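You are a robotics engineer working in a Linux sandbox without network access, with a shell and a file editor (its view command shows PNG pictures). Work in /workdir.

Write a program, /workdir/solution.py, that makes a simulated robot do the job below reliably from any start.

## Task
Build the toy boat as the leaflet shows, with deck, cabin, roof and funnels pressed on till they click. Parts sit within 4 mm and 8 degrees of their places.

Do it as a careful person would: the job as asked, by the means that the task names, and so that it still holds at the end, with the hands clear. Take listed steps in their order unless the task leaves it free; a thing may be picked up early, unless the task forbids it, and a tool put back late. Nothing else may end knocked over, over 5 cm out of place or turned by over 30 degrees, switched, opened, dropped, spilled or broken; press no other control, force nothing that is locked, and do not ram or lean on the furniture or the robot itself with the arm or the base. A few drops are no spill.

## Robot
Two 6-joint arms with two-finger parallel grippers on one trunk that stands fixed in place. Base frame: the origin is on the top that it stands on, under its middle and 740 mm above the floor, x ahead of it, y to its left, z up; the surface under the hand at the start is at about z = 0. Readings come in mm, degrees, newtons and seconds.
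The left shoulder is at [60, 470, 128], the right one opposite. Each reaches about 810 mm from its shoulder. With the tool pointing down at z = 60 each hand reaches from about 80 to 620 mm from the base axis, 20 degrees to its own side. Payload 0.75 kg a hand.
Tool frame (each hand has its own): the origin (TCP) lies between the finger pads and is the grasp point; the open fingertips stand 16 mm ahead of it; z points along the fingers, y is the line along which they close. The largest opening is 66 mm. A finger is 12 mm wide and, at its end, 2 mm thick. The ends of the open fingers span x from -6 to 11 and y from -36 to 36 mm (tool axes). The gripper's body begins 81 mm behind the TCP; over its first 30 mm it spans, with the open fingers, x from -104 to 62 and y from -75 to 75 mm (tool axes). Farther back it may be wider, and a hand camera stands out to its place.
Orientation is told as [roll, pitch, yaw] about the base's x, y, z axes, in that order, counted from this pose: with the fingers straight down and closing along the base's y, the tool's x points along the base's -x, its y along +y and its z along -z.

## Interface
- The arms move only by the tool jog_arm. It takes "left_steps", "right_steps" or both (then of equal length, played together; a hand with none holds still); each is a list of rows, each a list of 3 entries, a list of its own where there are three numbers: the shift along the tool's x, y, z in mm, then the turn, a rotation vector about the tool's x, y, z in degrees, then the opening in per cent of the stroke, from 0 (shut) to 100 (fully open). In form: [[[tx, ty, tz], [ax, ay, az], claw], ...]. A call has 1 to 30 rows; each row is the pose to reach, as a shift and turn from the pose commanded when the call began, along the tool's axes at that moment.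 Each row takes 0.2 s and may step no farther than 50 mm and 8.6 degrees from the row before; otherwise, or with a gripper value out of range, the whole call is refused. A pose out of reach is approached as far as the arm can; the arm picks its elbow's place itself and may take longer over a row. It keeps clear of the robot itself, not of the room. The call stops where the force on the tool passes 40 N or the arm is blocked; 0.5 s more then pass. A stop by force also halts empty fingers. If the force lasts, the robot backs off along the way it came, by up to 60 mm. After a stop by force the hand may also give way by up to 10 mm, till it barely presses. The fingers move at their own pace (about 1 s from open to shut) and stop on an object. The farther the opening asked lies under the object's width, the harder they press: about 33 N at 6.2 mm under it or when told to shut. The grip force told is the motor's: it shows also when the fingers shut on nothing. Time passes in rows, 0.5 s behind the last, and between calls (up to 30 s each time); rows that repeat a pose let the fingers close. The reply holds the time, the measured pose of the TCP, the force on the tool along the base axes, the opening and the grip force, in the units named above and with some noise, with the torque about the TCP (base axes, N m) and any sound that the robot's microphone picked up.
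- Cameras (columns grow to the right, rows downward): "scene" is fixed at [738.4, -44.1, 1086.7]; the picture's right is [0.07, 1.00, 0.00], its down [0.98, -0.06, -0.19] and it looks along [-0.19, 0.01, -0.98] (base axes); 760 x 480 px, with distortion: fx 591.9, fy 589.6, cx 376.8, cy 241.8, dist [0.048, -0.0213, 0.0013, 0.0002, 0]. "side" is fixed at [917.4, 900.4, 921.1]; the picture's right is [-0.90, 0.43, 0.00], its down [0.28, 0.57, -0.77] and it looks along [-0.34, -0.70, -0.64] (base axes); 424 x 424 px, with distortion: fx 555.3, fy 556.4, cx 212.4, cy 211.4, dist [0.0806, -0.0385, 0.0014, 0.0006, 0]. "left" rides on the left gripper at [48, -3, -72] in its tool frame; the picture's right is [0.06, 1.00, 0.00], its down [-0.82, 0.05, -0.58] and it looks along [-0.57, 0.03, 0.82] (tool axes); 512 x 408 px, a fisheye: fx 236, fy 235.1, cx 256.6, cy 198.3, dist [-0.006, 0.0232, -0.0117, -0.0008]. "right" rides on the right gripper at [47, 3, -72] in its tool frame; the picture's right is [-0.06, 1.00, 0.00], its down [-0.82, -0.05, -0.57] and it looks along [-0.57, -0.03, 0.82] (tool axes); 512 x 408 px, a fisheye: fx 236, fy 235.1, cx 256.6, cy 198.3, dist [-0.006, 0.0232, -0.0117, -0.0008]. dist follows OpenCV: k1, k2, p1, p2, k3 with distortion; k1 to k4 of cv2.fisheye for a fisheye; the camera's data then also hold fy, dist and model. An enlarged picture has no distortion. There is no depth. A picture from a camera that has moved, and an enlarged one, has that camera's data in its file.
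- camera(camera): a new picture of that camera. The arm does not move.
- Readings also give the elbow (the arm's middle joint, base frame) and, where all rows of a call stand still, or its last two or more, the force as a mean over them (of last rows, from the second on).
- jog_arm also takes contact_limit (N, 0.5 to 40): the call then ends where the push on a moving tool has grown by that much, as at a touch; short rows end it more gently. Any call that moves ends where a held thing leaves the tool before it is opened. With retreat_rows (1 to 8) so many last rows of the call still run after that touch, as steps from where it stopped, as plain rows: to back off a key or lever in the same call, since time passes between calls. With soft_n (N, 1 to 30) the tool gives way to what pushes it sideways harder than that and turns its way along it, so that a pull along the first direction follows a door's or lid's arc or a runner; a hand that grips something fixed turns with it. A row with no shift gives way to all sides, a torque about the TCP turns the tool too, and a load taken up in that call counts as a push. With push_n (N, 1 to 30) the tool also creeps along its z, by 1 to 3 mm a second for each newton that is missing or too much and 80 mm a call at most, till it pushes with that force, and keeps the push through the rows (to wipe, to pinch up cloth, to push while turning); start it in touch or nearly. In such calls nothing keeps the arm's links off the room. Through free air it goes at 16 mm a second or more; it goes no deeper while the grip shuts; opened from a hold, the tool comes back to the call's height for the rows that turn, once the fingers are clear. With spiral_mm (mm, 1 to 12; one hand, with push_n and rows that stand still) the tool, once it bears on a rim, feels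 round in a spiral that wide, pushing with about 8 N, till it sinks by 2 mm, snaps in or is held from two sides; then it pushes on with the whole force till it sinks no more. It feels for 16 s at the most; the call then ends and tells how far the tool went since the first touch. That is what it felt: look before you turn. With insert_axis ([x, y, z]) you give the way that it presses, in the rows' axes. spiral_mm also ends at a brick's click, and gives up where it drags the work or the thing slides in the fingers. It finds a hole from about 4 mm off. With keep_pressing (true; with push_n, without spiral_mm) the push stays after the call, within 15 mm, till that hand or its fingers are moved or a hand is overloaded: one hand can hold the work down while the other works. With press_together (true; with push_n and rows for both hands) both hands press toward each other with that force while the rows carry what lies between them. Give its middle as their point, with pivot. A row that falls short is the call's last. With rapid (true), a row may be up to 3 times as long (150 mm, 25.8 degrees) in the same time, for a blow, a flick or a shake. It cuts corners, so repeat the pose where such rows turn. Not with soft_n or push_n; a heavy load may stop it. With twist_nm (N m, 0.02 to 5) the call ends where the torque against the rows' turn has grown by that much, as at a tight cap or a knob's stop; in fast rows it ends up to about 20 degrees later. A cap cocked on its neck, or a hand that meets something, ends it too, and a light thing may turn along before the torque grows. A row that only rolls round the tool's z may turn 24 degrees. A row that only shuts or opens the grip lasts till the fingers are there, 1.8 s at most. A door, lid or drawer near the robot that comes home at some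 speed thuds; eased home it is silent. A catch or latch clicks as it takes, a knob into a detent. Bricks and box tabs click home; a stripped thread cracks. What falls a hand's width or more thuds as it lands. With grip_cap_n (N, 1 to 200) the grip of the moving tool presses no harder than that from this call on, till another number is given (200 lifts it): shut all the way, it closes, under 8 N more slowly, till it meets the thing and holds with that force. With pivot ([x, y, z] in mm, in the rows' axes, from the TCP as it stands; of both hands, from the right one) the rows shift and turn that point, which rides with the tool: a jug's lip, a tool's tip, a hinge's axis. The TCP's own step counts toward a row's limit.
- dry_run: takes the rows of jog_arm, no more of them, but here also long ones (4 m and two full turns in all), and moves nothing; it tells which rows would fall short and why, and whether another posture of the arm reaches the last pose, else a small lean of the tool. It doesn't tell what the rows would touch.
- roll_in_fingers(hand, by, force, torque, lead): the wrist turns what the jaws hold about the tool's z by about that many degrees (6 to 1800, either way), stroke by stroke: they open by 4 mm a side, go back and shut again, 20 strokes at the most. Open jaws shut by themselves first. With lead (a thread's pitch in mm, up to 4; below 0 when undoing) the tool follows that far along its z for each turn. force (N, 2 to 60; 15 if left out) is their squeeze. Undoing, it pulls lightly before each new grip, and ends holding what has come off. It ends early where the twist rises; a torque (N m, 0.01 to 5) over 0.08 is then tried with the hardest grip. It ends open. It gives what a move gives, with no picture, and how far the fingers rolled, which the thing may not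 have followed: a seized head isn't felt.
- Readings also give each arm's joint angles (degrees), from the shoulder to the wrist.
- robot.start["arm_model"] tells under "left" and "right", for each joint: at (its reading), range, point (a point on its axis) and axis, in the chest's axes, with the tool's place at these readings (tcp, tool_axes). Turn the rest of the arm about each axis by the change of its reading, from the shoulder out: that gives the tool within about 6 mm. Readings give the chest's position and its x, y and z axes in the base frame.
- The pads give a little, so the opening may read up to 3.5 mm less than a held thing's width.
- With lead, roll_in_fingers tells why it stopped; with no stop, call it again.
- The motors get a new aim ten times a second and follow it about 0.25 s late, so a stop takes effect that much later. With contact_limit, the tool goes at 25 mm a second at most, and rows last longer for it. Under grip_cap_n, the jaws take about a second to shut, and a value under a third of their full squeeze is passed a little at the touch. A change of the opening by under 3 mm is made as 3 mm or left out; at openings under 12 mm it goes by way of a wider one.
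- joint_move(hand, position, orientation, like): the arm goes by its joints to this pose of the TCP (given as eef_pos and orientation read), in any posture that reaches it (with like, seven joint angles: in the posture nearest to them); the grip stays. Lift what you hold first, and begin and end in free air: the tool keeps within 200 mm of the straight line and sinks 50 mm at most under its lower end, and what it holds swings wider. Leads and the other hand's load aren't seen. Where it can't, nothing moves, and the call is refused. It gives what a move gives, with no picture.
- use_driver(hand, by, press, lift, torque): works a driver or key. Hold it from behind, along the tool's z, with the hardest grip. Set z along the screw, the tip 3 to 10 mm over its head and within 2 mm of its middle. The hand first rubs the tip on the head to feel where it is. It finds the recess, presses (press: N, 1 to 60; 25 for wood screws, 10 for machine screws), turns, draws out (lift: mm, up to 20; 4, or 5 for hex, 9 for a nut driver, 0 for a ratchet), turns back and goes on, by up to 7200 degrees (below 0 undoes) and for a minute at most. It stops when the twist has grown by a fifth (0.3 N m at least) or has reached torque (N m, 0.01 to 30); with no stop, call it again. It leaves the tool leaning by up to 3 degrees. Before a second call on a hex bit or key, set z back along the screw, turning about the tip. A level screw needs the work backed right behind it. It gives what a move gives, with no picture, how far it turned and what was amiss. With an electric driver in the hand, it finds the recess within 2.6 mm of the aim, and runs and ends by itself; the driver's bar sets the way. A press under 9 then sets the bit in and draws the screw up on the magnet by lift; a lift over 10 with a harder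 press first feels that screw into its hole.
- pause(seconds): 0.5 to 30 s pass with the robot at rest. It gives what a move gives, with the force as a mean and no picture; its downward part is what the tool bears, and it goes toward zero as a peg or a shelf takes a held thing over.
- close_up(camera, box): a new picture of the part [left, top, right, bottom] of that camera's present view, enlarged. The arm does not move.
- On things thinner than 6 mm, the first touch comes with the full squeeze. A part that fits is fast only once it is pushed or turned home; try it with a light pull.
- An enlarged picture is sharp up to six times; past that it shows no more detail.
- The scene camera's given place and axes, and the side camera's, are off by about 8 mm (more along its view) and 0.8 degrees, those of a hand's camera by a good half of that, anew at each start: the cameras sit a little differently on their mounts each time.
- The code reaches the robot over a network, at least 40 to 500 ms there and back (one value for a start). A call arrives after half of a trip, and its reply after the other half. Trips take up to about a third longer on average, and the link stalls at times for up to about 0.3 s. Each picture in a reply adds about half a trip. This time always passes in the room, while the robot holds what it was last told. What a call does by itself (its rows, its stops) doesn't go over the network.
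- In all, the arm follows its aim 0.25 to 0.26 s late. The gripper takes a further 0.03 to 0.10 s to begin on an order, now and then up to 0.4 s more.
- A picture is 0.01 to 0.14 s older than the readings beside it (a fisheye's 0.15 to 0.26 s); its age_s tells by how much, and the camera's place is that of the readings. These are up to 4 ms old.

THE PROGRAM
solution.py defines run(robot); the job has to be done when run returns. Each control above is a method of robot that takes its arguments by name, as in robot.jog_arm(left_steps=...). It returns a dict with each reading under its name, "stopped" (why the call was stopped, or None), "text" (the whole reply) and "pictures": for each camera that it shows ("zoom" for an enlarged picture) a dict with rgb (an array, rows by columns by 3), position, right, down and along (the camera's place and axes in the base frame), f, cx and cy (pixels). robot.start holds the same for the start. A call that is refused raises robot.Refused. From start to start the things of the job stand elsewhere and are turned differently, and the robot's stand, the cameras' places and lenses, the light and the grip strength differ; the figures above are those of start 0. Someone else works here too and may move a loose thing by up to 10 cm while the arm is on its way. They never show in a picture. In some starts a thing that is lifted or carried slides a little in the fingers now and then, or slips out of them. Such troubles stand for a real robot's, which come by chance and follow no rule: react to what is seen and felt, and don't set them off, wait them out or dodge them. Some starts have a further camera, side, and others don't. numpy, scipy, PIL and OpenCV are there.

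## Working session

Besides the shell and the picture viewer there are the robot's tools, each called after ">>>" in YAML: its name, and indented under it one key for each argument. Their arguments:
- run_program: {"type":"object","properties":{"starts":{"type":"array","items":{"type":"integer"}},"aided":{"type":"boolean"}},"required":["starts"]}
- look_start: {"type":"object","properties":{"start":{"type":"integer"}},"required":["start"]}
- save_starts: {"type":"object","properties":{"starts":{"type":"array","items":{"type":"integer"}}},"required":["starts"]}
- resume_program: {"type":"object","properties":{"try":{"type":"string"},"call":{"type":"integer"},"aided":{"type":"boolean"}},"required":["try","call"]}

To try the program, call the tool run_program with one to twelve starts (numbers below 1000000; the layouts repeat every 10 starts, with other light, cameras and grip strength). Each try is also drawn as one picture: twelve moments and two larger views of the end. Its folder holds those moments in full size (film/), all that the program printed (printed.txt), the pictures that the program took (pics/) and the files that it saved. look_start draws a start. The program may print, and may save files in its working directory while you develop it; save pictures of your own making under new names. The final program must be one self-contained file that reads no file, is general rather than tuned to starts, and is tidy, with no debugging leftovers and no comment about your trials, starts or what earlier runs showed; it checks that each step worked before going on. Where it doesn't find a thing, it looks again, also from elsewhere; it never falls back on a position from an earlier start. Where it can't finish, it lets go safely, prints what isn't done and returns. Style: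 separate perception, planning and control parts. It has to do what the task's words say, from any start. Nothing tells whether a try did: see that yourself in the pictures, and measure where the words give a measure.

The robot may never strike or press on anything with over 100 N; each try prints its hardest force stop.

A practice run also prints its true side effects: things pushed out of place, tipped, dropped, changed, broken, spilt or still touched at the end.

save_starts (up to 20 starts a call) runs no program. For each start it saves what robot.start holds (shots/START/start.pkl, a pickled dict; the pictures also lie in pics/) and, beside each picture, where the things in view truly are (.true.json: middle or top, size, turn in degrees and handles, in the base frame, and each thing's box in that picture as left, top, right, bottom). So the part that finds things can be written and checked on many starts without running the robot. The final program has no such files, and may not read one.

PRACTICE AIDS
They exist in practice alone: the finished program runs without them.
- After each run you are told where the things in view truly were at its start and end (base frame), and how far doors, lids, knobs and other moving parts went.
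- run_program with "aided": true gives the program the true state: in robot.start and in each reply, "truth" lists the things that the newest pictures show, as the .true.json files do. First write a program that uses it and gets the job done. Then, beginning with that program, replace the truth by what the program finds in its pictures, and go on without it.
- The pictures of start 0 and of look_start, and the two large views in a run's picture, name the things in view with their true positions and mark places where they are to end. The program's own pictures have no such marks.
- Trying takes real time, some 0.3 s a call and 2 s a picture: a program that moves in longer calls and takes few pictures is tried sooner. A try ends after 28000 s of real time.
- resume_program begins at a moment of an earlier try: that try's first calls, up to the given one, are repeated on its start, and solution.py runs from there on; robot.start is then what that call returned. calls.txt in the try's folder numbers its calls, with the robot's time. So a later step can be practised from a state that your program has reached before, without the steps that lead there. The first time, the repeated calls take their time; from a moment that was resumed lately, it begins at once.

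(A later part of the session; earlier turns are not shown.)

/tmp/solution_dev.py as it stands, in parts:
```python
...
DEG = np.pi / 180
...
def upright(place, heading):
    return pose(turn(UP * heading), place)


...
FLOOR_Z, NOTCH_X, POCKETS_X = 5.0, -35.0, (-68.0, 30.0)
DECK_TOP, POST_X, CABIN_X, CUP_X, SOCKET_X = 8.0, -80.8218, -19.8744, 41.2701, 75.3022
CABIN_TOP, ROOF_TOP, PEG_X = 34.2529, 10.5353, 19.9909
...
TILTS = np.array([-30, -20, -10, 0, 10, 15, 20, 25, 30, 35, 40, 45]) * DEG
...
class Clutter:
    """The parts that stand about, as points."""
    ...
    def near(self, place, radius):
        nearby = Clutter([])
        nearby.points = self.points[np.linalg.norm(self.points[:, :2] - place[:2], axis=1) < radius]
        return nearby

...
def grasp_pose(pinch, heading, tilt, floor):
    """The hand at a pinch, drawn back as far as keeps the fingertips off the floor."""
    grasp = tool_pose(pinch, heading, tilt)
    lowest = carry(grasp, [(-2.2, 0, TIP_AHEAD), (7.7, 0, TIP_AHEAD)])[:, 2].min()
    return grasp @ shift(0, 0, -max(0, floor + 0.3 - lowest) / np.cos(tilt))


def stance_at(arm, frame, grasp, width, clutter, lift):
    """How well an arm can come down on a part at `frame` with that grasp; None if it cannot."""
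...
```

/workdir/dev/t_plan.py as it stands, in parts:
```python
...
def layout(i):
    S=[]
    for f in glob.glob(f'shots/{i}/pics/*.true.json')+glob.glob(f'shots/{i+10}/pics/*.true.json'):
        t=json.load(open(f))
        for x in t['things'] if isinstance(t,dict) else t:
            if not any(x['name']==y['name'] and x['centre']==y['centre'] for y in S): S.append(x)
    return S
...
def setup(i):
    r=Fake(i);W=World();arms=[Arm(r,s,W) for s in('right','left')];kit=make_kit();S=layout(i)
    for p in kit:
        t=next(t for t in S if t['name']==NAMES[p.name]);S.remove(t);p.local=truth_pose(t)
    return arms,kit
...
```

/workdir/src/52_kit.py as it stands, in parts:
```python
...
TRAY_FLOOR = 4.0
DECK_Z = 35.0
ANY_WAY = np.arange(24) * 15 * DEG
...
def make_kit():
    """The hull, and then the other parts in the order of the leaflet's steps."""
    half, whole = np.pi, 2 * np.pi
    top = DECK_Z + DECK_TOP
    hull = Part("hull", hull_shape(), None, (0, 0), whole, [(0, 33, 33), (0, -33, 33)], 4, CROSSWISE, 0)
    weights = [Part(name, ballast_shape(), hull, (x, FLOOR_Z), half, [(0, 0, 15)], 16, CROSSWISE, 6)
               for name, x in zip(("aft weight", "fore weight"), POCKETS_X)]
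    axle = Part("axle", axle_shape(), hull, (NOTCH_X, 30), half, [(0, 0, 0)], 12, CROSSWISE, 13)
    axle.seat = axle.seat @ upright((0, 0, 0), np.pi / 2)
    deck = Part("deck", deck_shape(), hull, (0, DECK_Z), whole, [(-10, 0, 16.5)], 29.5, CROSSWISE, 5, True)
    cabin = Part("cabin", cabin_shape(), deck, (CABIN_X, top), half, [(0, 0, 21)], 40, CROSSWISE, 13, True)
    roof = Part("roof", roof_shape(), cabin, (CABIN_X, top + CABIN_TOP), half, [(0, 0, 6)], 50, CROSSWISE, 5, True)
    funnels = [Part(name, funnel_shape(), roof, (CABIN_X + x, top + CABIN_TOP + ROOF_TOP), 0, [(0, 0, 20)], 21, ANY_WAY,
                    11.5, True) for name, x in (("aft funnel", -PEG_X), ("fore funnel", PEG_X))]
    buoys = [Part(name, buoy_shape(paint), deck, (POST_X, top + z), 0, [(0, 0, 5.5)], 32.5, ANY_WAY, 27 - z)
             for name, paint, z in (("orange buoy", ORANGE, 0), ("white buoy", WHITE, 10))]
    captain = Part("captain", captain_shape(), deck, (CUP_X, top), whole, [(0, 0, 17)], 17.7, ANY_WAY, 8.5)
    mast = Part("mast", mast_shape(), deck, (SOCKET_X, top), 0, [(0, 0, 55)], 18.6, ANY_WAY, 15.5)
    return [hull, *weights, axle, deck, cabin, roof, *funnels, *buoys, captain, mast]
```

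```bash
cd /workdir; cat runs/016_start3/printed.txt | cut -c1-170 | awk '/checkpoint aft weight call/{f=1} f'
```

```text
== checkpoint aft weight call 64 t 129.1 real 101
   leg r t14 h-6>123 m41/35 open 30/26
     see 67 right fore weight m0.77 c0.59 s1.00 [ 0.4  0.4 -1.4] [ 1.4 -1.  -0.6] 0.2s
     see 69 right fore weight m0.73 c0.52 s1.00 [-0.2  0.2  0.1] [0.3 0.9 0. ] 0.2s
     trim True 2 calls 10s [ 0.5  0.9 -2.6] -> [-0.3 -0.2  0.5] [ 0.2  0.4 -0.1] sag [-0.01, -1.63, -0.33, 0.09, 0.01, 0.03]
== checkpoint fore weight held call 75 t 155.3 real 116
     see 78 right fore weight m0.73 c0.34 s1.00 [ 0.  -0.2  0.6] [0.1 0.6 0.6] 0.3s
     see 78 right hull+ m0.89 c1.00 s0.12 [0.6 1.1 0.5] [-0.2 -0.1 -0.2] 0.1s
     see 80 right fore weight m0.76 c0.40 s1.00 [-0.   0.3  0.1] [ 1.  -0.1 -1. ] 0.2s
     see 80 right hull+ m0.86 c0.69 s0.06 [ 0.1 -0.   0.1] [-0.2 -0.3  0. ] 0.1s
     trim False 8 calls 10s [ 0.1  0.6 -3.1] -> [-0.2  1.4  4.2] [-1.3 -0.2  0.2] sag [-0.01, -1.87, -0.28, 0.13, 0.02, 0.03]
   88 hover fore weight [ 0.2 -1.3  4.8] [ 1.3  0.2 -0.2]
     see 89 right fore weight m0.73 c0.51 s0.86 [0.3 0.  0.2] [ 0.1 -0.2  0.1] 0.2s
     see 89 right hull+ m0.79 c0.00 s0.06 [-0.3  1.2 -0.1] [-0.3 -0.1  0.7] 0.1s
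   89 seen fore weight [ 0.2 -0.3  4.9] [ 1.3  0.1 -0.2]
   90 down fore weight [-0.  -2.3  0.2] [-0.2 -0.2  0.2] F [-6.3 -7.6  0.5] w 15.1
   91 press 4 fore weight [-0.1 -2.4 -0.2] [-0.2 -0.2  0.2] F [0.3 0.3 7. ] w 15.1
     see 92 right fore weight m0.76 c0.58 s0.82 [0.2 0.2 0.1] [ 0.4  0.  -0.1] 0.2s
     see 92 right hull+ m0.80 c0.17 s0.06 [-0.   1.2 -0.1] [-0.3  0.2  0.7] 0.1s
   92 seen fore weight [ 0.1 -0.8  0. ] [-0.1 -0.1 -0.1]
     see 96 right fore weight m0.85 c1.00 s0.84 [-0.7 -1.1 -0.7] [-0.2  1.5 -0.5] 0.3s
     see 96 right hull+ m0.82 c-0.04 s0.09 [-0.2  0.6  0.3] [0.1 0.3 1. ] 0.1s
   96 after fore weight [-0.7 -0.3 -0.6] [-0.2  1.4 -0.9]
   truth hull [399. -33.   0.] 125.00000000000001 est [399.5 -32.6   0.2] 124.2
       ballast weight [-67.4  -0.4  16. ] [5.0, 27.0] 0 0
       ballast weight [29.4  0.2 16. ] [5.0, 27.0] -181 0
== checkpoint fore weight call 99 t 194.1 real 150
   leg r t10 h-6>34 m44/39 open 26/26
     see 101 right axle m0.83 c0.89 s0.56 [0.5 0.2 0.6] [ 0.  -0.3 -0.4] 0.4s
     see 103 right axle m0.84 c0.83 s0.56 [ 0.2 -0.1  0.4] [ 0.  -0.2 -0. ] 0.4s
     trim True 2 calls 6s [-0.2  1.  -2.8] -> [-0.4 -0.6 -0.2] [ 0.4 -0.1  0.1] sag [-0.01, -1.46, -0.42, 0.13, 0.07, 0.04]
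== checkpoint axle held call 109 t 215.7 real 166
     see 111 right axle m0.88 c0.76 s0.45 [0.1 0.1 0.1] [0.  0.1 0. ] 0.5s
     see 111 right hull+ m0.82 c0.65 s0.52 [-0.1  0.7  0.3] [0.1 0.  0.9] 0.3s
     see 113 right axle m0.87 c0.76 s0.45 [ 0. -0.  0.] [-0.  0. -0.] 0.5s
     see 113 right hull+ m0.79 c0.56 s0.50 [ 0.1 -0.7  0.9] [-0.2 -0.1  0.3] 0.3s
     trim True 7 calls 24s [0.9 1.2 0.5] -> [-0.3 -0.2  0.2] [0.1 0.5 0.2] sag [-0.01, -1.39, -0.56, 0.13, 0.2, 0.07]
   120 hover axle [ 0.2  0.1 15.8] [-0.1 -0.5 -0.2]
     see 121 right axle m0.87 c0.79 s0.45 [-0.  0.  0.] [-0.  -0.  -0.1] 0.5s
     see 121 right hull+ m0.78 c0.56 s0.51 [-0.4  0.5 -0.4] [ 0.1 -0.   0.4] 0.3s
   121 seen axle [ 0.  -0.1 16.1] [-0.1 -0.5 -0.4]
   122 down axle [-0.1  0.  -1. ] [-0.1 -0.3  0.1] F [1.2 3.5 9.2] w 10.8
   123 press 4 axle [ 0.1  0.1 -1. ] [-0.1 -0.3  0.1] F [-2.1 -2.7  7.7] w 10.8
     see 124 right axle m0.88 c0.77 s0.44 [-0. -0. -0.] [ 0.  -0.1 -0. ] 0.5s
     see 124 right hull+ m0.79 c0.48 s0.51 [-0.2  0.2 -0. ] [ 0.1 -0.2  0.3] 0.4s
   124 seen axle [ 0.  -0.1 -1. ] [-0.1 -0.4 -0. ]
     see 128 right axle m0.86 c0.84 s0.51 [ 0.1 -0.6 -0.9] [-0.  -0.2  0.1] 0.5s
     see 128 right hull+ m0.81 c0.59 s0.58 [-0.1  0.2 -0. ] [0.1 0.  0.2] 0.4s
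   128 after axle [ 0.1 -0.6 -0.8] [ 0.  -0.2  0.1]
   truth hull [399. -33.   0.] 125.00000000000001 est [399.6 -32.6   0.2] 124.3
       ballast weight [-67.4  -0.4  16. ] [5.0, 27.0] 0 0
       ballast weight [29.4  0.2 16. ] [5.0, 27.0] -181 0
       paddle wheel axle [-34.4  -0.3  29. ] [-2.0, 60.0] -270 11
== checkpoint axle call 131 t 267.4 real 212
   leg r t-10 h-6>-55 m44/41 open 43/43
     see 133 right deck m0.91 c0.82 s0.92 [0.  0.3 1.2] [-0.3 -0.6 -0.6] 0.3s
     see 135 right deck m0.91 c0.92 s0.86 [-0.  -0.2  0.4] [ 0.  -0.2  0. ] 0.2s
     trim True 2 calls 6s [ 0.7  1.  -2.7] -> [ 0.1  0.5 -0.8] [ 0.1 -0.3  0. ] sag [-0.01, -1.48, -0.39, 0.13, 0.15, 0.07]
== checkpoint deck held call 141 t 288.1 real 225
     see 144 right deck m0.88 c0.70 s0.64 [-0.1  0.2 -0.5] [ 0.2 -0.1 -0.1] 0.3s
     see 144 right hull+ m0.73 c0.96 s0.03 [-0.1  0.8  0. ] [-0.1  0.   0.3] 0.3s
     see 146 right deck m0.88 c0.71 s0.64 [-0.  -0.  -0.1] [-0.1  0.  -0. ] 0.3s
     see 146 right hull+ m0.70 c0.83 s0.04 [-0.1  0.7 -0.2] [ 0.6 -0.1  0.2] 0.3s
     trim True 6 calls 21s [ 0.1  1.3 -2.6] -> [ 0.2 -0.2  1.6] [ 0.2 -0.1  0.1] sag [-0.01, -1.63, -0.26, 0.13, 0.12, 0.05]
   152 hover deck [-0.2  0.2  6.4] [-0.2  0.1 -0.1]
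     see 153 right deck m0.88 c0.72 s0.63 [ 0.  0. -0.] [ 0. -0. -0.] 0.3s
     see 153 right hull+ m0.67 c0.73 s0.04 [ 0.2  0.7 -0.3] [ 0.4 -0.1  0.2] 0.2s
   153 seen deck [-0.3 -0.1  6.5] [-0.3  0.1 -0.2]
   154 down deck [-0.4  0.   2.8] [-0.4 -0.2 -0.2] F [ 4.5  4.3 15.6] w 28.9
   155 press 8 deck [-0.4  0.2  2.8] [-0.5 -0.3 -0.2] F [ 2.2  2.5 16.2] w 28.9
   ! 156 jog_arm None {'heard': 'snap'} heard: snap
   156 press 16 deck [-0.8  0.8  1.8] [-0.6 -0.2 -0.2] F [ 4.4  3.9 22.1] w 28.9
   157 press 24 deck [-1.   0.9  0.5] [-0.9 -0.2 -0.1] F [ 9.1  9.2 34.6] w 28.9
   158 press 32 deck [-1.2  1.3 -0. ] [-1.2 -0.2 -0.2] F [ 5.   7.7 36.6] w 28.9
     see 159 right deck m0.88 c0.67 s0.65 [0.2 0.3 1.8] [ 1.4 -0.4 -0. ] 0.3s
     see 159 right hull+ m0.71 c0.64 s0.04 [-0.4  1.4 -0.4] [ 0.1 -0.3 -0.1] 0.3s
   159 seen deck [-0.7  0.7  1.8] [-0.1 -0.6 -0.2]
     see 163 right deck m0.90 c0.85 s0.87 [-1.1  1.   2.4] [ 0.4 -0.7  0. ] 0.3s
     see 163 right hull+ m0.70 c0.64 s0.04 [-0.5  0.8 -0.2] [ 0.2 -0.3  0.1] 0.3s
   163 after deck [-0.6  0.5  2.3] [ 0.3 -0.7 -0. ]
   truth hull [398. -34.   0.] 125.00000000000001 est [399.6 -32.6   0. ] 124.5
       ballast weight [-67.4  -0.4  16. ] [5.0, 27.0] 0 0
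       ballast weight [29.4  0.2 16. ] [5.0, 27.0] -181 0
       paddle wheel axle [-34.4  -0.3  29. ] [-2.0, 60.0] -270 11
       boat deck [ 0.  0. 54.] [36.0, 71.0] 0 0
== checkpoint deck call 166 t 343.6 real 278
   leg l t40 h-88>-55 m35/39 open 54/54
     see 169 left cabin m0.83 c0.18 s0.70 [-0.2 -1.9 -2.8] [-2.4 -1.3 -1. ] 0.4s
     see 171 left cabin m0.76 c0.09 s0.65 [ 0.1 -0.3  0.3] [-0.2 -0.3  0.2] 0.2s
     trim True 6 calls 23s [-1.2  0.2  1.2] -> [0.  0.7 0.7] [1.  0.4 0.3] sag [0.0, -1.38, -0.63, 0.0, 0.06, 0.04]
== checkpoint cabin held call 181 t 384.3 real 301
     see 184 left cabin m0.84 c0.11 s0.60 [-0.3  0.5 -0. ] [1.4 0.2 0.2] 0.3s
     see 184 left hull+ m0.81 c0.81 s0.21 [-1.1  3.2 -0.8] [0.3 0.7 0.5] 0.6s
     see 184 left deck m0.86 c0.95 s0.33 [ 0.5 -0.   0.3] [-0.2 -0.   0.3] 0.2s
     see 186 left cabin m0.80 c0.22 s0.60 [ 0.2 -0.1 -0. ] [-0.2 -0.1  0. ] 0.3s
     see 186 left hull+ m0.77 c0.79 s0.18 [-0.4  0.  -0.1] [-0.1  0.2 -0. ] 0.6s
     see 186 left deck m0.82 c0.93 s0.24 [0.4 0.  0.3] [-0.1  0.2  0.2] 0.2s
     trim False 8 calls 31s [ 0.7 -0.6 -3.9] -> [-0.7  0.9 -0. ] [ 0.2  0.5 -0.5] sag [-0.01, -1.53, -0.48, 0.04, -0.03, 0.04]
   194 hover cabin [ 0.9 -1.  16. ] [-0.2 -0.5  0.5]
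     see 195 left cabin m0.80 c0.24 s0.60 [ 0.1 -0.1  0. ] [-0.1 -0.   0.1] 0.3s
     see 195 left hull+ m0.77 c0.78 s0.16 [-0.4  0.1 -0.1] [-0.1  0.1  0. ] 0.5s
     see 195 left deck m0.79 c0.92 s0.21 [0.4 0.1 0.2] [-0.4 -0.   0.1] 0.2s
   195 seen cabin [ 0.9 -1.2 16. ] [-0.2 -0.6  0.5]
   196 down cabin [-0.3  0.8  1. ] [ 0.2  0.1 -0.3] F [ 0.6 -1.   6.9] w 38.9
   197 press 8 cabin [-0.3  0.8  0.7] [ 0.3  0.2 -0.5] F [ 0.   1.4 13.6] w 38.9
   ! 198 jog_arm None {'heard': 'snap'} heard: snap
   198 press 16 cabin [ 0.3  0.4 -0.3] [ 0.3  0.2 -0.6] F [ 3.  -4.6 22.4] w 38.9
   199 press 24 cabin [ 0.4  0.7 -0.6] [ 0.4  0.5 -0.5] F [ 6.5 -8.8 34.5] w 38.9
   200 press 32 cabin [ 3.   1.2 -4. ] [ 0.7  0.5 -0.3] F [ 5.3 -8.2 34.8] w 38.9
     see 201 left cabin m0.83 c0.18 s0.58 [-1.  -0.2  3.6] [-0.6 -0.2 -0.3] 0.3s
     see 201 left hull+ m0.78 c0.74 s0.11 [ 1.4  1.1 -0.7] [0.3 0.6 0.4] 0.6s
     see 201 left deck m0.88 c0.87 s0.16 [0.9 0.  0.4] [-0.2 -0.1 -0.2] 0.2s
   201 seen cabin [-0.1  0.2  0. ] [-0.1 -0.1 -0.8]
     see 205 left cabin m0.78 c0.30 s0.66 [0.5 0.1 0.1] [-0.1 -0.3 -0.7] 0.4s
     see 205 left hull+ m0.77 c0.78 s0.17 [ 0.3 -0.4  0. ] [-0.4  0.1  0. ] 0.5s
     see 205 left deck m0.86 c0.91 s0.20 [0.8 0.2 0.2] [-0.1 -0.6 -0.3] 0.2s
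   205 after cabin [-0.1  0.2  0.1] [ 0.1 -0.  -0.6]
   truth hull [396. -33.   0.] 125.00000000000001 est [397.2 -31.8  -1.1] 125.0
       ballast weight [-67.2  -1.8  16. ] [5.0, 27.0] 0 0
       ballast weight [30.2 -0.4 16. ] [5.0, 27.0] -181 0
       paddle wheel axle [-34.4  -0.3  29. ] [-2.0, 60.0] -270 11
       boat deck [ 0.  0. 54.] [36.0, 71.0] 0 0
       boat cabin [-20.   -0.7  65. ] [45.0, 84.0] -1 0
== checkpoint cabin call 208 t 454.0 real 365
   leg l t35 h-88>-55 m42/41 open 64/64
     see 211 left roof m0.85 c0.86 s0.97 [2.2 0.7 1.2] [-0.  -0.4  0.6] 0.3s
     see 213 left roof m0.86 c0.87 s0.97 [ 0.2 -0.   0.1] [-0.  -0.2  0.2] 0.2s
     trim True 0 calls 0s [ 0.4  0.1 -1.1] -> [ 0.4  0.1 -1.1] [0.2 0.  0.3] sag [-0.01, -1.55, -0.45, 0.01, 0.03, 0.06]
== checkpoint roof held call 217 t 472.4 real 378
     see 220 left roof m0.88 c0.72 s0.95 [ 0.9  0.1 -0. ] [ 0.2 -0.2  0.2] 0.3s
     see 220 left hull+ m0.80 c0.66 s0.20 [ 0.6 -0.3 -0. ] [-0.2 -0.2  0.1] 0.8s
     see 220 left cabin m0.86 c0.42 s0.44 [-0.1  0.   0.1] [-0.2  0.4 -0.1] 0.2s
     see 222 left roof m0.84 c0.56 s0.95 [ 0.1 -0.   0. ] [-0.  0.  0.] 0.3s
     see 222 left hull+ m0.79 c0.62 s0.14 [-0.2 -0.1  0.2] [ 0.   0.1 -0. ] 0.6s
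     see 222 left cabin m0.88 c0.18 s0.28 [-0.1 -0.2 -0. ] [-0.2  0.3  0.1] 0.2s
     trim False 8 calls 26s [-1.   0.1 -1.9] -> [ 0.6  0.8 -2.2] [-0.1 -0.3  0. ] sag [-0.01, -1.53, -0.29, 0.05, -0.11, 0.08]
   230 hover roof [-0.5 -0.8 10.2] [ 0.1  0.3 -0. ]
     see 231 left roof m0.85 c0.60 s0.95 [ 0.  0. -0.] [-0. -0.  0.] 0.2s
     see 231 left hull+ m0.79 c0.62 s0.15 [ 0.  -0.1  0. ] [-0.   0.1  0.2] 0.5s
     see 231 left cabin m0.88 c0.20 s0.28 [-0.  -0.2 -0. ] [-0.2  0.3  0.2] 0.2s
   231 seen roof [-0.6 -0.7 10.2] [ 0.2  0.2 -0.1]
   232 down roof [ 0.5 -0.3  1.6] [-0.1  0.2  0.1] F [-0.3  0.4  9. ] w 49.1
   233 press 8 roof [ 0.2 -0.3  1.3] [0.  0.4 0.2] F [ 3.2 -5.  15.1] w 49.1
   ! 234 jog_arm None {'heard': 'snap'} heard: snap
   234 press 16 roof [ 0.3 -0.5  0.1] [0.  0.5 0.2] F [ 3.8 -4.9 25.7] w 49.1
   235 press 24 roof [ 0.5 -0.6 -0.1] [0.1 0.9 0.3] F [ 5.7 -8.6 33.2] w 49.1
   ! 236 jog_arm stopped in row 6 (left hand): the force on the tool passed its limit at 40 N (the readings are from after the stop); the commanded pose is now the measur
   236 press 32 roof [ 2.6 -0.5 -3.6] [0.1 0.9 0.3] F [-0.7  1.   2.8] w 49.1
     see 237 left roof m0.83 c0.50 s0.97 [-1.1  0.   4.2] [ 0.  -0.9 -0.2] 0.2s
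     see 237 left hull+ m0.77 c0.61 s0.13 [-0.2 -0.1  0. ] [ 0.3  0.1 -0.3] 0.5s
     see 237 left cabin m0.88 c0.12 s0.23 [ 0.1 -0.3  0.2] [0.2 0.2 0.2] 0.1s
   237 seen roof [ 1.6 -0.2  0.5] [ 0.1 -0.1  0.2]
     see 241 left roof m0.83 c0.64 s0.97 [0.9 1.1 0.6] [-0.2 -0.1 -0. ] 0.3s
     see 241 left hull+ m0.78 c0.58 s0.14 [-0.   1.3 -0.1] [ 0.2 -0.1 -0.5] 0.6s
     see 241 left cabin m0.87 c0.00 s0.16 [-0.2 -0.1 -0.2] [-0.3  0.1  0.2] 0.2s
   241 after roof [1.  0.2 0.6] [-0.3 -0.1  0.1]
   truth hull [396. -33.   0.] 125.00000000000001 est [397.4 -31.9  -1.1] 125.0
       ballast weight [-67.4  -0.4  16. ] [5.0, 27.0] 0 0
       ballast weight [29.4  0.2 16. ] [5.0, 27.0] -181 0
       paddle wheel axle [-34.4  -0.3  29. ] [-2.0, 60.0] -270 11
       boat deck [ 0.  0. 54.] [36.0, 71.0] 0 0
       boat cabin [-19.4   0.2  65. ] [45.0, 84.0] -1 0
       cabin roof [-19.4   0.2  91. ] [80.0, 102.0] -1 0
== checkpoint roof call 244 t 535.6 real 437
   leg l t35 h-43>-40 m44/36 open 35/35
     see 247 left aft funnel m0.75 c0.71 s1.00 [1.6 0.  0.2] [ 0.3 -1.  -0. ] 0.3s
     see 249 left aft funnel m0.68 c0.57 s1.00 [0.2 0.2 0.2] [-0.1 -0.1  0. ] 0.2s
     trim False 8 calls 17s [ 3.2 -0.1 -6.4] -> [ 1.1 -1.1 -1. ] [-0.3 -1.1  0.8] sag [-0.01, -0.48, 0.07, 0.05, 0.02, 0.1]
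== checkpoint aft funnel held call 261 t 571.1 real 459
     see 263 left aft funnel m0.81 c0.59 s0.87 [-0.5 -0.8  0.1] [-0.1 -0.4  0. ] 0.3s
     see 263 left hull+ m0.87 c0.93 s0.07 [0.5 0.7 0.4] [ 0.4 -0.5 -0.1] 0.4s
     see 263 left roof m0.90 c0.95 s0.44 [-0.1 -0.2  0.1] [ 0.   0.2 -0.1] 0.1s
     see 265 left aft funnel m0.79 c0.42 s0.87 [-0. -0. -0.] [ 0.1 -0.1 -0. ] 0.3s
     see 265 left hull+ m0.89 c0.94 s0.03 [-0.5 -0.3  0.2] [-0.1  0.  -0. ] 0.3s
     see 265 left roof m0.92 c0.94 s0.25 [-0.3 -0.1  0.3] [0.1 0.1 0.1] 0.1s
     trim True 0 calls 0s [-0.2 -0.1 -1.4] -> [-0.2 -0.1 -1.4] [-0.2  0.1 -0.2] sag [-0.01, -0.36, 0.15, 0.01, -0.04, 0.08]
   265 hover aft funnel [ 0.4 -0.  15.9] [ 0.2 -0.1  0.2]
     see 266 left aft funnel m0.79 c0.40 s0.87 [0. 0. 0.] [-0. -0.  0.] 0.3s
     see 266 left hull+ m0.89 c0.96 s0.03 [-0.8 -0.2  0.8] [-0.1  0.1 -0.1] 0.3s
     see 266 left roof m0.93 c0.95 s0.24 [-0.4  0.   0.9] [-0.   0.3  0.1] 0.1s
   266 seen aft funnel [ 0.5  0.1 15.5] [ 0.2 -0.2  0.2]
   267 down aft funnel [ 0.6  0.1 -0.3] [0.2 0.1 0.4] F [ 1.2 -2.4  4.8] w 19.4
   268 press 8 aft funnel [-0.1  0.1 -0.7] [0.3 0.4 0.6] F [-1.4  2.  11.4] w 19.4
   ! 269 jog_arm None {'heard': 'snap'} heard: snap
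   269 press 16 aft funnel [ 0.3  0.1 -1.8] [0.5 0.4 0.9] F [ 4.2 -6.1 22.7] w 19.4
   270 press 24 aft funnel [ 0.5  0.2 -2.6] [0.7 0.6 1.2] F [ 6.3 -8.9 30.1] w 19.4
   ! 271 jog_arm stopped in row 6 (left hand): the force on the tool passed its limit at 40 N (the readings are from after the stop); the commanded pose is now the measur
   271 press 32 aft funnel [ 1.   1.  -4.3] [0.8 0.5 1.4] F [-1.2  0.8  4. ] w 19.7
     see 272 left aft funnel m0.74 c-0.01 s0.76 [-0.8 -0.8  2.5] [-0.2 -0.1  0. ] 0.3s
     see 272 left hull+ m0.93 c0.85 s0.02 [ 1.4  0.4 -1.1] [0.  0.  0.1] 0.3s
     see 272 left roof m0.91 c0.95 s0.17 [ 0.7 -0.  -1.6] [0.1 0.2 0.2] 0.1s
   272 seen aft funnel [-0.3 -0.  -0.2] [0.8 0.1 1.3]
     see 276 left aft funnel m0.75 c0.58 s1.00 [0.7 0.4 0.6] [ 0.5 -0.4  0. ] 0.3s
     see 276 left hull+ m0.88 c0.93 s0.02 [ 1.8 -0.   1.7] [ 0.1 -1.4  0.2] 0.3s
     see 276 left roof m0.94 c1.00 s0.17 [-0.  -0.3  0.7] [-0.1 -0.1  0.1] 0.1s
   276 after aft funnel [0.5 0.7 0.1] [ 0.6 -0.3  0. ]
   truth hull [395. -32.   0.] 125.00000000000001 est [397.5 -32.3  -1.1] 125.0
       ballast weight [-68.   -1.2  16. ] [5.0, 27.0] 0 0
       ballast weight [29.4  0.2 16. ] [5.0, 27.0] -181 0
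       paddle wheel axle [-34.4  -0.3  29. ] [-2.0, 60.0] -270 11
       boat deck [-0.6 -0.8 54. ] [36.0, 71.0] 0 0
       boat cabin [-20.   -0.7  65. ] [45.0, 84.0] -1 0
       cabin roof [-20.   -0.7  91. ] [80.0, 102.0] -1 0
       boat funnel [-40.2   0.1 108. ] [90.0, 126.0] -29 0
== checkpoint aft funnel call 279 t 606.8 real 494
   leg l t25 h1>-55 m43/42 open 35/35
     see 282 left fore funnel m0.71 c0.79 s1.00 [ 1.2 -0.3  0.7] [ 0.4 -0.5  0. ] 0.2s
     see 284 left fore funnel m0.67 c0.39 s1.00 [0.1 0.2 0.1] [ 0.1 -0.   0. ] 0.2s
     trim False 8 calls 24s [ 1.8 -0.2 -2. ] -> [ 1.1 -1.5  0.5] [-1.4 -1.1  0.4] sag [-0.01, -0.21, -0.05, -0.12, 0.05, 0.12]
== checkpoint fore funnel held call 296 t 649.3 real 519
     see 298 left fore funnel m0.81 c0.56 s0.88 [ 0.5 -0.6 -0.4] [-0.3 -1.1  0. ] 0.2s
     see 298 left hull+ m0.74 c0.71 s0.20 [2.1 0.6 1.4] [ 0.4 -2.3 -0.1] 0.9s
     see 298 left roof m0.74 c0.94 s0.73 [-0.6 -0.1  0.5] [-0.1  0.7 -0. ] 0.2s
     see 300 left fore funnel m0.74 c0.03 s0.88 [ 0.  0. -0.] [ 0.5 -0.   0. ] 0.3s
     see 300 left hull+ m0.71 c0.46 s0.14 [-0.7  0.1 -0.8] [ 0.  -0.1 -0. ] 0.8s
     see 300 left roof m0.75 c0.70 s0.47 [-0.2  0.   0.3] [0.5 0.4 0.1] 0.1s
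     trim True 1 calls 6s [-1.   0.6  3. ] -> [-0.3  0.2  1.9] [-0.9 -0.4  0. ] sag [0.0, 0.03, -0.11, -0.19, 0.06, 0.15]
   301 hover fore funnel [ 0.3  0.3 12.6] [ 0.9  0.4 -0. ]
     see 302 left fore funnel m0.75 c0.20 s0.86 [-0.  0.  0.] [ 0.1  0.1 -0. ] 0.2s
     see 302 left hull+ m0.72 c0.50 s0.14 [ 0.1 -0.4 -0.2] [-0.1 -0.1 -0. ] 0.7s
     see 302 left roof m0.74 c0.67 s0.47 [ 0.2 -0.2  0.4] [0.1 0.1 0.2] 0.1s
   302 seen fore funnel [ 0.1  0.3 12.5] [ 1.   0.5 -0. ]
   303 down fore funnel [ 0.7 -0.2 -0.5] [-0.1  0.1  0.2] F [ 2.4 -4.1  2.9] w 19.4
   304 press 8 fore funnel [ 0.8 -0.6 -0.9] [-0.3  0.2  0.2] F [ 2.3 -3.7 13.6] w 19.4
   ! 305 jog_arm None {'heard': 'snap'} heard: snap
   305 press 16 fore funnel [ 1.1 -0.2 -1.9] [-0.1  0.1  0.1] F [ 1.6 -3.6 24.5] w 19.4
   306 press 24 fore funnel [ 0.9  0.6 -2.9] [ 0.1  0.1 -0.2] F [ 1.4 -4.1 28.4] w 19.4
   ! 307 jog_arm stopped in row 5 (left hand): the force on the tool passed its limit at 44 N (the readings are from after the stop); the commanded pose is now the measur
   307 press 32 fore funnel [ 1.   0.5 -3.3] [-0.2 -0.3 -0.5] F [0.3 0.5 2.5] w 19.7
     see 308 left fore funnel m0.76 c0.04 s0.76 [-0.2 -0.7  1.4] [-1.5  0.4  0. ] 0.2s
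     see 308 left hull+ m0.76 c0.37 s0.12 [-1.6 -0.4 -1. ] [ 0.2  1.3 -0.1] 0.6s
     see 308 left roof m0.87 c0.39 s0.24 [ 1.1 -0.1  0.5] [-0.2  0.7 -0.1] 0.1s
   308 seen fore funnel [ 0.1 -0.4 -1.1] [-0.1 -0.  -0.5]
   ! 309 jog_arm None {'heard': 'snap'} heard: snap
     see 312 left fore funnel m0.77 c0.61 s1.00 [ 0.6 -0.1 -0.6] [-0.3 -0.3 -0. ] 0.3s
     see 312 left hull+ m0.74 c0.58 s0.15 [-0.3 -0.7  0. ] [-0.1  0.3 -0.2] 0.9s
     see 312 left roof m0.75 c0.77 s0.58 [-1.1 -0.1  0. ] [-0.2 -1.  -0.1] 0.2s
   312 after fore funnel [ 0.1 -0.  -0.6] [-0.2 -0.2 -0. ]
   truth hull [397. -32.   0.] 125.00000000000001 est [396.9 -31.9  -0.6] 124.7
       ballast weight [-67.4  -0.4  16. ] [5.0, 27.0] 0 0
       ballast weight [29.4  0.2 16. ] [5.0, 27.0] -181 0
       paddle wheel axle [-34.4  -0.3  29. ] [-2.0, 60.0] -270 11
       boat deck [ 0.  0. 54.] [36.0, 71.0] 0 0
       boat cabin [-19.4   0.2  65. ] [45.0, 84.0] -1 0
       cabin roof [-19.4   0.2  91. ] [80.0, 102.0] -1 0
       boat funnel [-40.2   0.1 108. ] [90.0, 126.0] -29 0
       boat funnel [  0.   0. 108.] [90.0, 126.0] -90 0
== checkpoint fore funnel call 315 t 692.8 real 565
   leg l t29 h-103>-70 m41/41 open 31/31
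     see 318 left captain m0.73 c0.30 s0.87 [ 1.1 -0.1  1.8] [-0.1 -0.1 -0. ] 0.2s
     see 320 left captain m0.66 c0.07 s0.85 [ 0.2 -0.2  0.1] [ 0.1  0.1 -0. ] 0.1s
     trim False 8 calls 18s [ 0.6 -1.6  0. ] -> [ 2.3 -0.9  0.3] [ 0.  -2.  -0.2] sag [0.0, -0.33, -0.21, -0.19, -0.07, 0.18]
== checkpoint captain held call 332 t 728.7 real 591
     see 335 left captain m0.74 c0.26 s0.76 [-1.3  0.5 -0.1] [0.9 0.7 0. ] 0.2s
     see 335 left hull+ m0.76 c0.56 s0.22 [-0.8 -1.1 -0.4] [-0.3  1.1 -0.3] 1.0s
     see 335 left deck m0.88 c0.99 s0.47 [ 0.5 -0.2 -0.2] [-0.   0.1  0.1] 0.2s
     see 337 left captain m0.72 c0.33 s0.76 [0.2 0.  0.1] [ 0.2  0.2 -0. ] 0.3s
     see 337 left hull+ m0.74 c0.66 s0.12 [-0.7 -0.2  0.3] [-0.1  0.6 -0.1] 0.9s
     see 337 left deck m0.81 c0.98 s0.38 [ 0.1 -0.2 -0.1] [0.5 0.2 0.1] 0.2s
     trim True 1 calls 7s [ 0.7  0.2 -3.5] -> [-0.  -0.2 -1.3] [-0.2 -0.2 -0. ] sag [0.0, -0.28, -0.26, -0.19, 0.01, 0.2]
   338 hover captain [ 0.2  0.3 12.8] [0.2 0.2 0. ]
     see 339 left captain m0.70 c0.32 s0.76 [ 0.  0. -0.] [-0.  0. -0.] 0.2s
     see 339 left hull+ m0.76 c0.67 s0.11 [-0.5 -0.1 -0.2] [-0.1  0.3 -0.1] 0.9s
     see 339 left deck m0.81 c0.97 s0.36 [-0.  -0.2 -0.2] [0.3 0.1 0.1] 0.2s
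   339 seen captain [ 0.3  0.4 13. ] [0.1 0.1 0. ]
   340 down captain [-0.1  0.2 -0.1] [0.  0.2 0. ] F [ 0.7 -0.3  7.1] w 16.2
   341 press 4 captain [-0.9  0.1 -0.2] [0.  0.5 0.1] F [ 0.2 -1.2  7.8] w 16.2
     see 342 left captain m0.69 c0.36 s0.63 [-1.4  0.3 -0.4] [0.3 0.5 0. ] 0.2s
     see 342 left hull+ m0.73 c0.57 s0.10 [-0.2  0.  -0. ] [-0.2  0.3 -0.1] 0.8s
     see 342 left deck m0.78 c0.71 s0.35 [ 0.1 -0.1  0. ] [0.2 0.3 0.1] 0.2s
   342 seen captain [-1.8  0.3 -0.3] [0.2 0.6 0.1]
     see 346 left captain m0.76 c0.22 s0.74 [-0.3 -0.9  0.3] [-0.7  0.6 -0. ] 0.3s
     see 346 left hull+ m0.68 c0.49 s0.15 [ 0.4 -0.2  0. ] [-0.2 -0.  -0.1] 0.6s
     see 346 left deck m0.80 c0.84 s0.38 [ 0.4 -0.   0.4] [-0.9  0.2 -0. ] 0.2s
   346 after captain [-0.7 -0.8  0.2] [-0.4  0.5 -0. ]
   truth hull [397. -32.   0.] 125.00000000000001 est [397.9 -32.8  -1.4] 124.7
       ballast weight [-67.4  -0.4  16. ] [5.0, 27.0] 0 0
       ballast weight [29.4  0.2 16. ] [5.0, 27.0] -181 0
       paddle wheel axle [-34.4  -0.3  29. ] [-2.0, 60.0] -270 11
       toy captain [40.5 -1.5 66. ] [45.0, 86.0] 0 0
       boat deck [ 0.  0. 54.] [36.0, 71.0] 0 0
       boat cabin [-19.4   0.2  65. ] [45.0, 84.0] -1 0
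       cabin roof [-19.4   0.2  91. ] [80.0, 102.0] -1 0
       boat funnel [-39.7   0.9 108. ] [90.0, 126.0] -29 0
       boat funnel [  0.   0. 108.] [90.0, 126.0] -90 0
== checkpoint captain call 349 t 767.5 real 634
   leg l t10 h-28>-55 m45/45 open 32/32
     see 351 left mast m0.68 c0.36 s0.75 [ 0.1 -0.2  1.6] [-0.6  0.1  0. ] 0.2s
     see 353 left mast m0.66 c0.25 s0.75 [ 0.2 -0.5 -0.1] [-0.2  0.  -0. ] 0.2s
     trim True 3 calls 14s [ 1.2 -1.2 -2.2] -> [ 0.7 -0.6 -0.6] [-0.8 -1.6 -0. ] sag [0.0, -0.19, -0.19, -0.17, -0.02, 0.18]
== checkpoint mast held call 360 t 797.9 real 655
     see 362 left mast m0.73 c0.42 s0.74 [ 1.  -1.3 -0.2] [-1.1 -1.2  0. ] 0.3s
     see 362 left hull+ m0.80 c0.60 s0.17 [ 0.  -0.7  0.1] [-0.3  0.5  0.1] 1.5s
     see 362 left deck m0.87 c0.92 s0.43 [0.3 0.1 0.2] [-0.9  0.3 -0.1] 0.2s
     see 364 left mast m0.75 c0.37 s0.74 [-0.   0.1 -0.1] [0.1 0.  0. ] 0.3s
     see 364 left hull+ m0.77 c0.60 s0.12 [-0.6 -0.   0. ] [ 0.1  0.7 -0.1] 1.0s
     see 364 left deck m0.86 c0.86 s0.36 [ 0.2 -0.   0.3] [-0.4  0.2 -0.2] 0.2s
     trim False 8 calls 25s [-0.4  0.8 -2.3] -> [-0.3 -1.4  1.8] [-0.7  0.7 -0.3] sag [0.0, -0.01, -0.32, -0.14, 0.03, 0.18]
   372 hover mast [ 0.4  1.6 16.7] [ 0.7 -0.7  0.3]
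     see 373 left mast m0.73 c0.36 s0.74 [-0.3  0.2  0.2] [ 0.1  0.4 -0. ] 0.3s
     see 373 left hull+ m0.73 c0.57 s0.09 [-0.6  0.2  0. ] [-0.   0.8 -0.1] 1.2s
     see 373 left deck m0.86 c0.92 s0.30 [0.2 0.  0.1] [ 0.5 -0.2  0.1] 0.2s
   373 seen mast [ 0.1  1.8 17.2] [ 0.8 -0.4  0.3]
   374 down mast [-0.  -0.  -0.6] [-0.   0.1  0.2] F [-0.6  0.1  0.5] w 17.6
   375 press 4 mast [-0.  -0.3 -0.9] [-0.   0.1  0.2] F [ 0.8 -2.3  8.3] w 17.6
     see 376 left mast m0.76 c0.44 s0.67 [-0.1  0.4  0. ] [ 0.4  0.  -0. ] 0.2s
     see 376 left hull+ m0.79 c0.58 s0.12 [ 0.4 -0.  -0.2] [-0.   0.5  0.1] 1.1s
     see 376 left deck m0.86 c0.88 s0.25 [ 0.4 -0.1  0.1] [-0.2  0.3  0.1] 0.2s
   376 seen mast [-0.4 -0.5 -0.5] [0.4 0.2 0.1]
     see 380 left mast m0.73 c0.44 s0.70 [-0.7  0.   0.3] [-1.   0.1  0. ] 0.3s
     see 380 left hull+ m0.73 c0.45 s0.14 [-0.1  0.3 -0.4] [-0.1  0.4  0.1] 1.3s
     see 380 left deck m0.86 c0.84 s0.32 [0.3 0.  0.2] [ 0.3 -0.3  0.2] 0.2s
   380 after mast [-0.5 -0.3  0.5] [-1.  0.  0.]
   truth hull [396. -31.   0.] 125.00000000000001 est [398.1 -32.8  -1.8] 124.6
       ballast weight [-68.   -1.2  16. ] [5.0, 27.0] 0 0
       ballast weight [29.4  0.2 16. ] [5.0, 27.0] -181 0
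       paddle wheel axle [-35.2   0.3  29. ] [-2.0, 60.0] -270 11
       boat mast [74.1 -0.6 92. ] [45.0, 138.0] -58 0
       toy captain [39.7 -0.9 66. ] [45.0, 86.0] 0 0
       boat deck [-0.  0. 54.] [36.0, 71.0] 0 0
       boat cabin [-20.8  -0.1  65. ] [45.0, 84.0] -1 0
       cabin roof [-20.8  -0.1  91. ] [80.0, 102.0] -1 0
       boat funnel [-40.2   0.1 108. ] [90.0, 126.0] -29 0
       boat funnel [ -0.6  -0.8 108. ] [90.0, 126.0] -89 0
== checkpoint mast call 383 t 855.9 real 716
```

View /workdir/runs/016_start3/film.png

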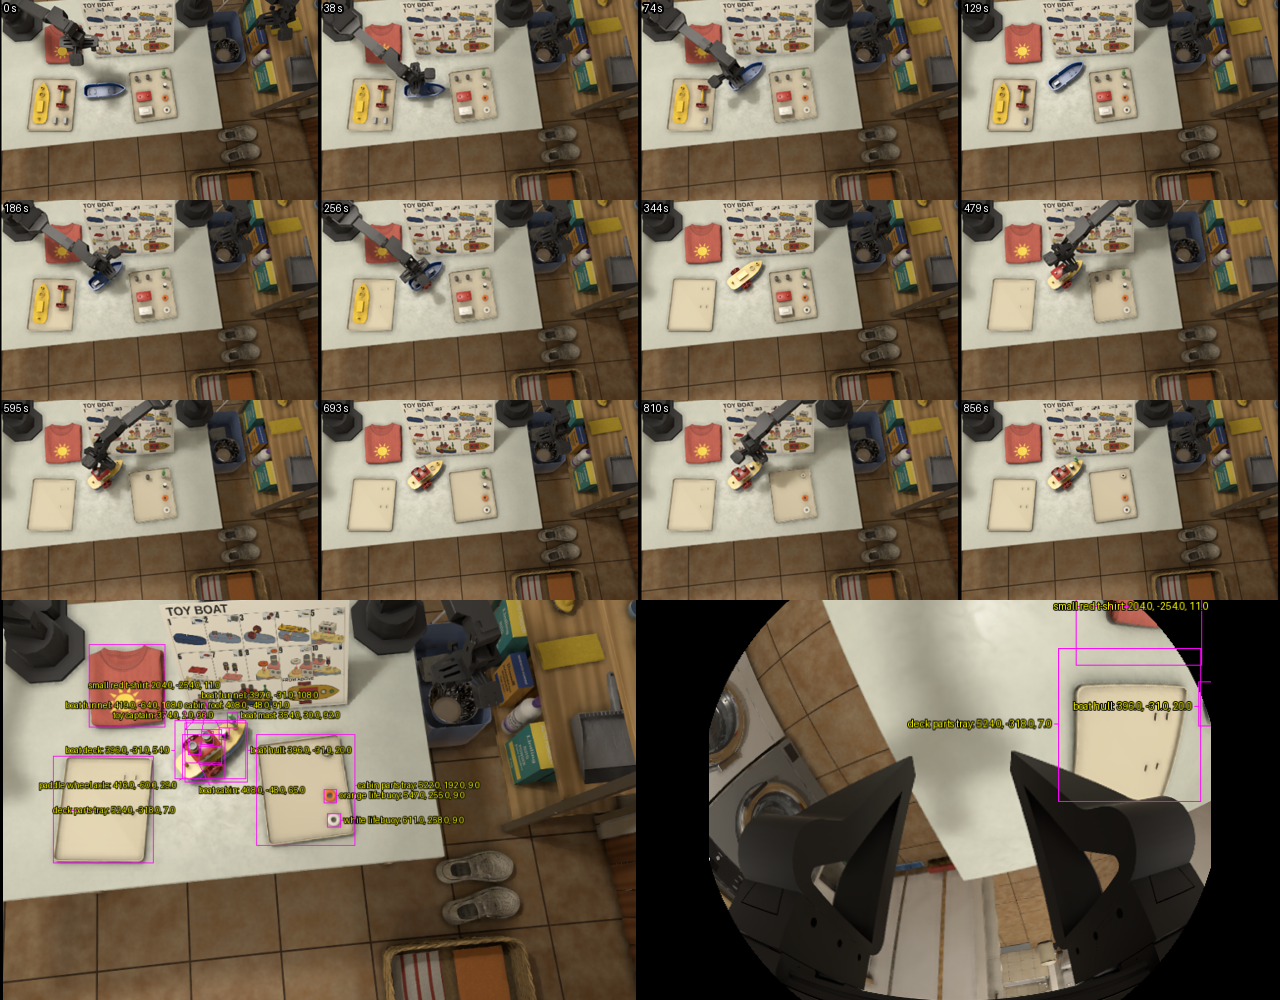

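```bash
cd /workdir; cat dev/t_plan.py; python - <<'E'
s=open('src/52_kit.py').read()
s=s.replace("DECK_Z = 35.0","DECK_Z, ROOF_Z, FUNNEL_Z = 36.6, 79.5, 89.8")
s=s.replace("(NOTCH_X, 30)","(NOTCH_X, 29)").replace("(CABIN_X, top + CABIN_TOP), half","(CABIN_X, ROOF_Z), half").replace("top + CABIN_TOP + ROOF_TOP","FUNNEL_Z")
open('src/52_kit.py','w').write(s)
E
```

```text
from fit1 import *
import glob
core.load(globals(),'75')
NAMES={'hull':'boat hull','aft weight':'ballast weight','fore weight':'ballast weight','axle':'paddle wheel axle','deck':'boat deck','cabin':'boat cabin','roof':'cabin roof','aft funnel':'boat funnel','fore funnel':'boat funnel','orange buoy':'orange lifebuoy','white buoy':'white lifebuoy','captain':'toy captain','mast':'boat mast'}
def layout(i):
    S=[]
    for f in glob.glob(f'shots/{i}/pics/*.true.json')+glob.glob(f'shots/{i+10}/pics/*.true.json'):
        t=json.load(open(f))
        for x in t['things'] if isinstance(t,dict) else t:
            if not any(x['name']==y['name'] and x['centre']==y['centre'] for y in S): S.append(x)
    return S
class Fake:
    def __init__(s,i): s.start=pickle.load(open(f'shots/{i}/start.pkl','rb'))
def setup(i):
    r=Fake(i);W=World();arms=[Arm(r,s,W) for s in('right','left')];kit=make_kit();S=layout(i)
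    for p in kit:
        t=next(t for t in S if t['name']==NAMES[p.name]);S.remove(t);p.local=truth_pose(t)
    return arms,kit
def describe(leg,start,goal):
    if not leg: return 'NONE'
    a,b=start@leg.take.grasp,goal@leg.put.grasp;h=lambda t:np.arctan2(-t[0,1],t[1,1])/DEG
    return '%s t%d h%d>%d m%.0f/%.0f'%(leg.arm.side[0],np.arctan2(leg.take.grasp[:3,2]@np.cross(leg.take.grasp[:3,1],UP),-leg.take.grasp[2,2])/DEG,h(a),h(b),leg.take.merit,leg.put.merit)
if __name__=='__main__':
  for i in map(int,sys.argv[2:]):
    x,y,h=eval(sys.argv[1]);arms,kit=setup(i);t0=time.time();out=[]
    for p in kit:
        goal=upright((x,y,0),h*DEG)@p.seat
        if 'buoy' in p.name: p.local=upright((400,-190,0),0)
        leg=plan_leg(arms,p,p.local,goal,[(q,q.local) for q in kit if q is not p]);out.append(p.name[:6]+':'+describe(leg,p.local,goal));p.local=goal
    print(i,' | '.join(out),'%.1fs'%(time.time()-t0))
```

```bash
cd /workdir; cat > dev/t_relay.py <<'E'
from t_plan import *
i=int(sys.argv[1]);arms,kit=setup(i);Bp=upright((400,-30,0),125*DEG)
for p in kit[:9]: p.local=Bp@p.seat
b=kit[int(sys.argv[2])]
if b is kit[10]: kit[9].local=Bp@kit[9].seat
others=[(q,q.local) for q in kit if q is not b];goal=Bp@b.seat
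print(b.local[:3,3],[ (x['name'],x['centre'],x['yaw']) for x in layout(i) if 'tray' in x['name']])
def tilts(arm,frame,lift):
    c=Clutter(others+[(b,frame)]).near(frame[:3,3],210)
    return [int(round(t/DEG)) for t in TILTS if any(stance_at(arm,frame,grasp_pose(b.pinches[0],h,t,0),b.width,c,lift) for h in b.headings)]
print('take L',tilts(arms[1],b.local,45),'post R',tilts(arms[0],goal,b.depth+20),'post L',tilts(arms[1],goal,b.depth+20))
for y in range(60,-181,-30):
    print(y,end=': ')
    for x in range(470,621,30):
        f=upright((x,y,0),0);l,r=tilts(arms[1],f,25),tilts(arms[0],f,25)
        print('%d L%s R%s'%(x,l and (l[0],l[-1]),r and (r[0],r[-1])),end=' | ')
    print()
E
python dev/t_relay.py 3 10
```

```text
[611. 258.   4.] [('deck parts tray', [524.0, -318.0, 7.0], 84.0), ('cabin parts tray', [522.0, 192.0, 9.0], 92.0)]
take L [-30, -20, -10, 10, 15, 20, 25, 30, 35, 40] post R [-30, -20, -10, 0, 10, 15, 20, 25, 30, 35, 40, 45] post L []
60: 470 L(-30, 40) R[] | 500 L(-30, 40) R[] | 530 L(40, 40) R[] | 560 L[] R[] | 590 L[] R[] | 620 L[] R[] | 
30: 470 L(35, 40) R[] | 500 L[] R[] | 530 L[] R[] | 560 L[] R(40, 40) | 590 L[] R[] | 620 L[] R[] | 
0: 470 L[] R[] | 500 L[] R[] | 530 L[] R[] | 560 L[] R(30, 40) | 590 L[] R(40, 40) | 620 L[] R[] | 
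-30: 470 L[] R[] | 500 L[] R[] | 530 L[] R(20, 30) | 560 L[] R(-30, 40) | 590 L[] R(35, 40) | 620 L[] R(40, 40) | 
-60: 470 L[] R[] | 500 L[] R[] | 530 L[] R(-30, 40) | 560 L[] R(-30, 40) | 590 L[] R(25, 40) | 620 L[] R(35, 40) | 
-90: 470 L[] R[] | 500 L[] R[] | 530 L[] R(-30, 40) | 560 L[] R(-30, 40) | 590 L[] R(-30, 40) | 620 L[] R(-30, 40) | 
-120: 470 L[] R(-30, 40) | 500 L[] R(-30, 40) | 530 L[] R(-30, 40) | 560 L[] R(-30, 40) | 590 L[] R(-30, 40) | 620 L[] R(-30, 40) | 
-150: 470 L[] R(-30, 40) | 500 L[] R(-30, 40) | 530 L[] R(-30, 40) | 560 L[] R(-30, 40) | 590 L[] R(-30, 40) | 620 L[] R(-30, 40) | 
-180: 470 L[] R(-30, 40) | 500 L[] R(-30, 40) | 530 L[] R(-30, 40) | 560 L[] R(-30, 40) | 590 L[] R(-30, 40) | 620 L[] R(-30, 40) | 
```

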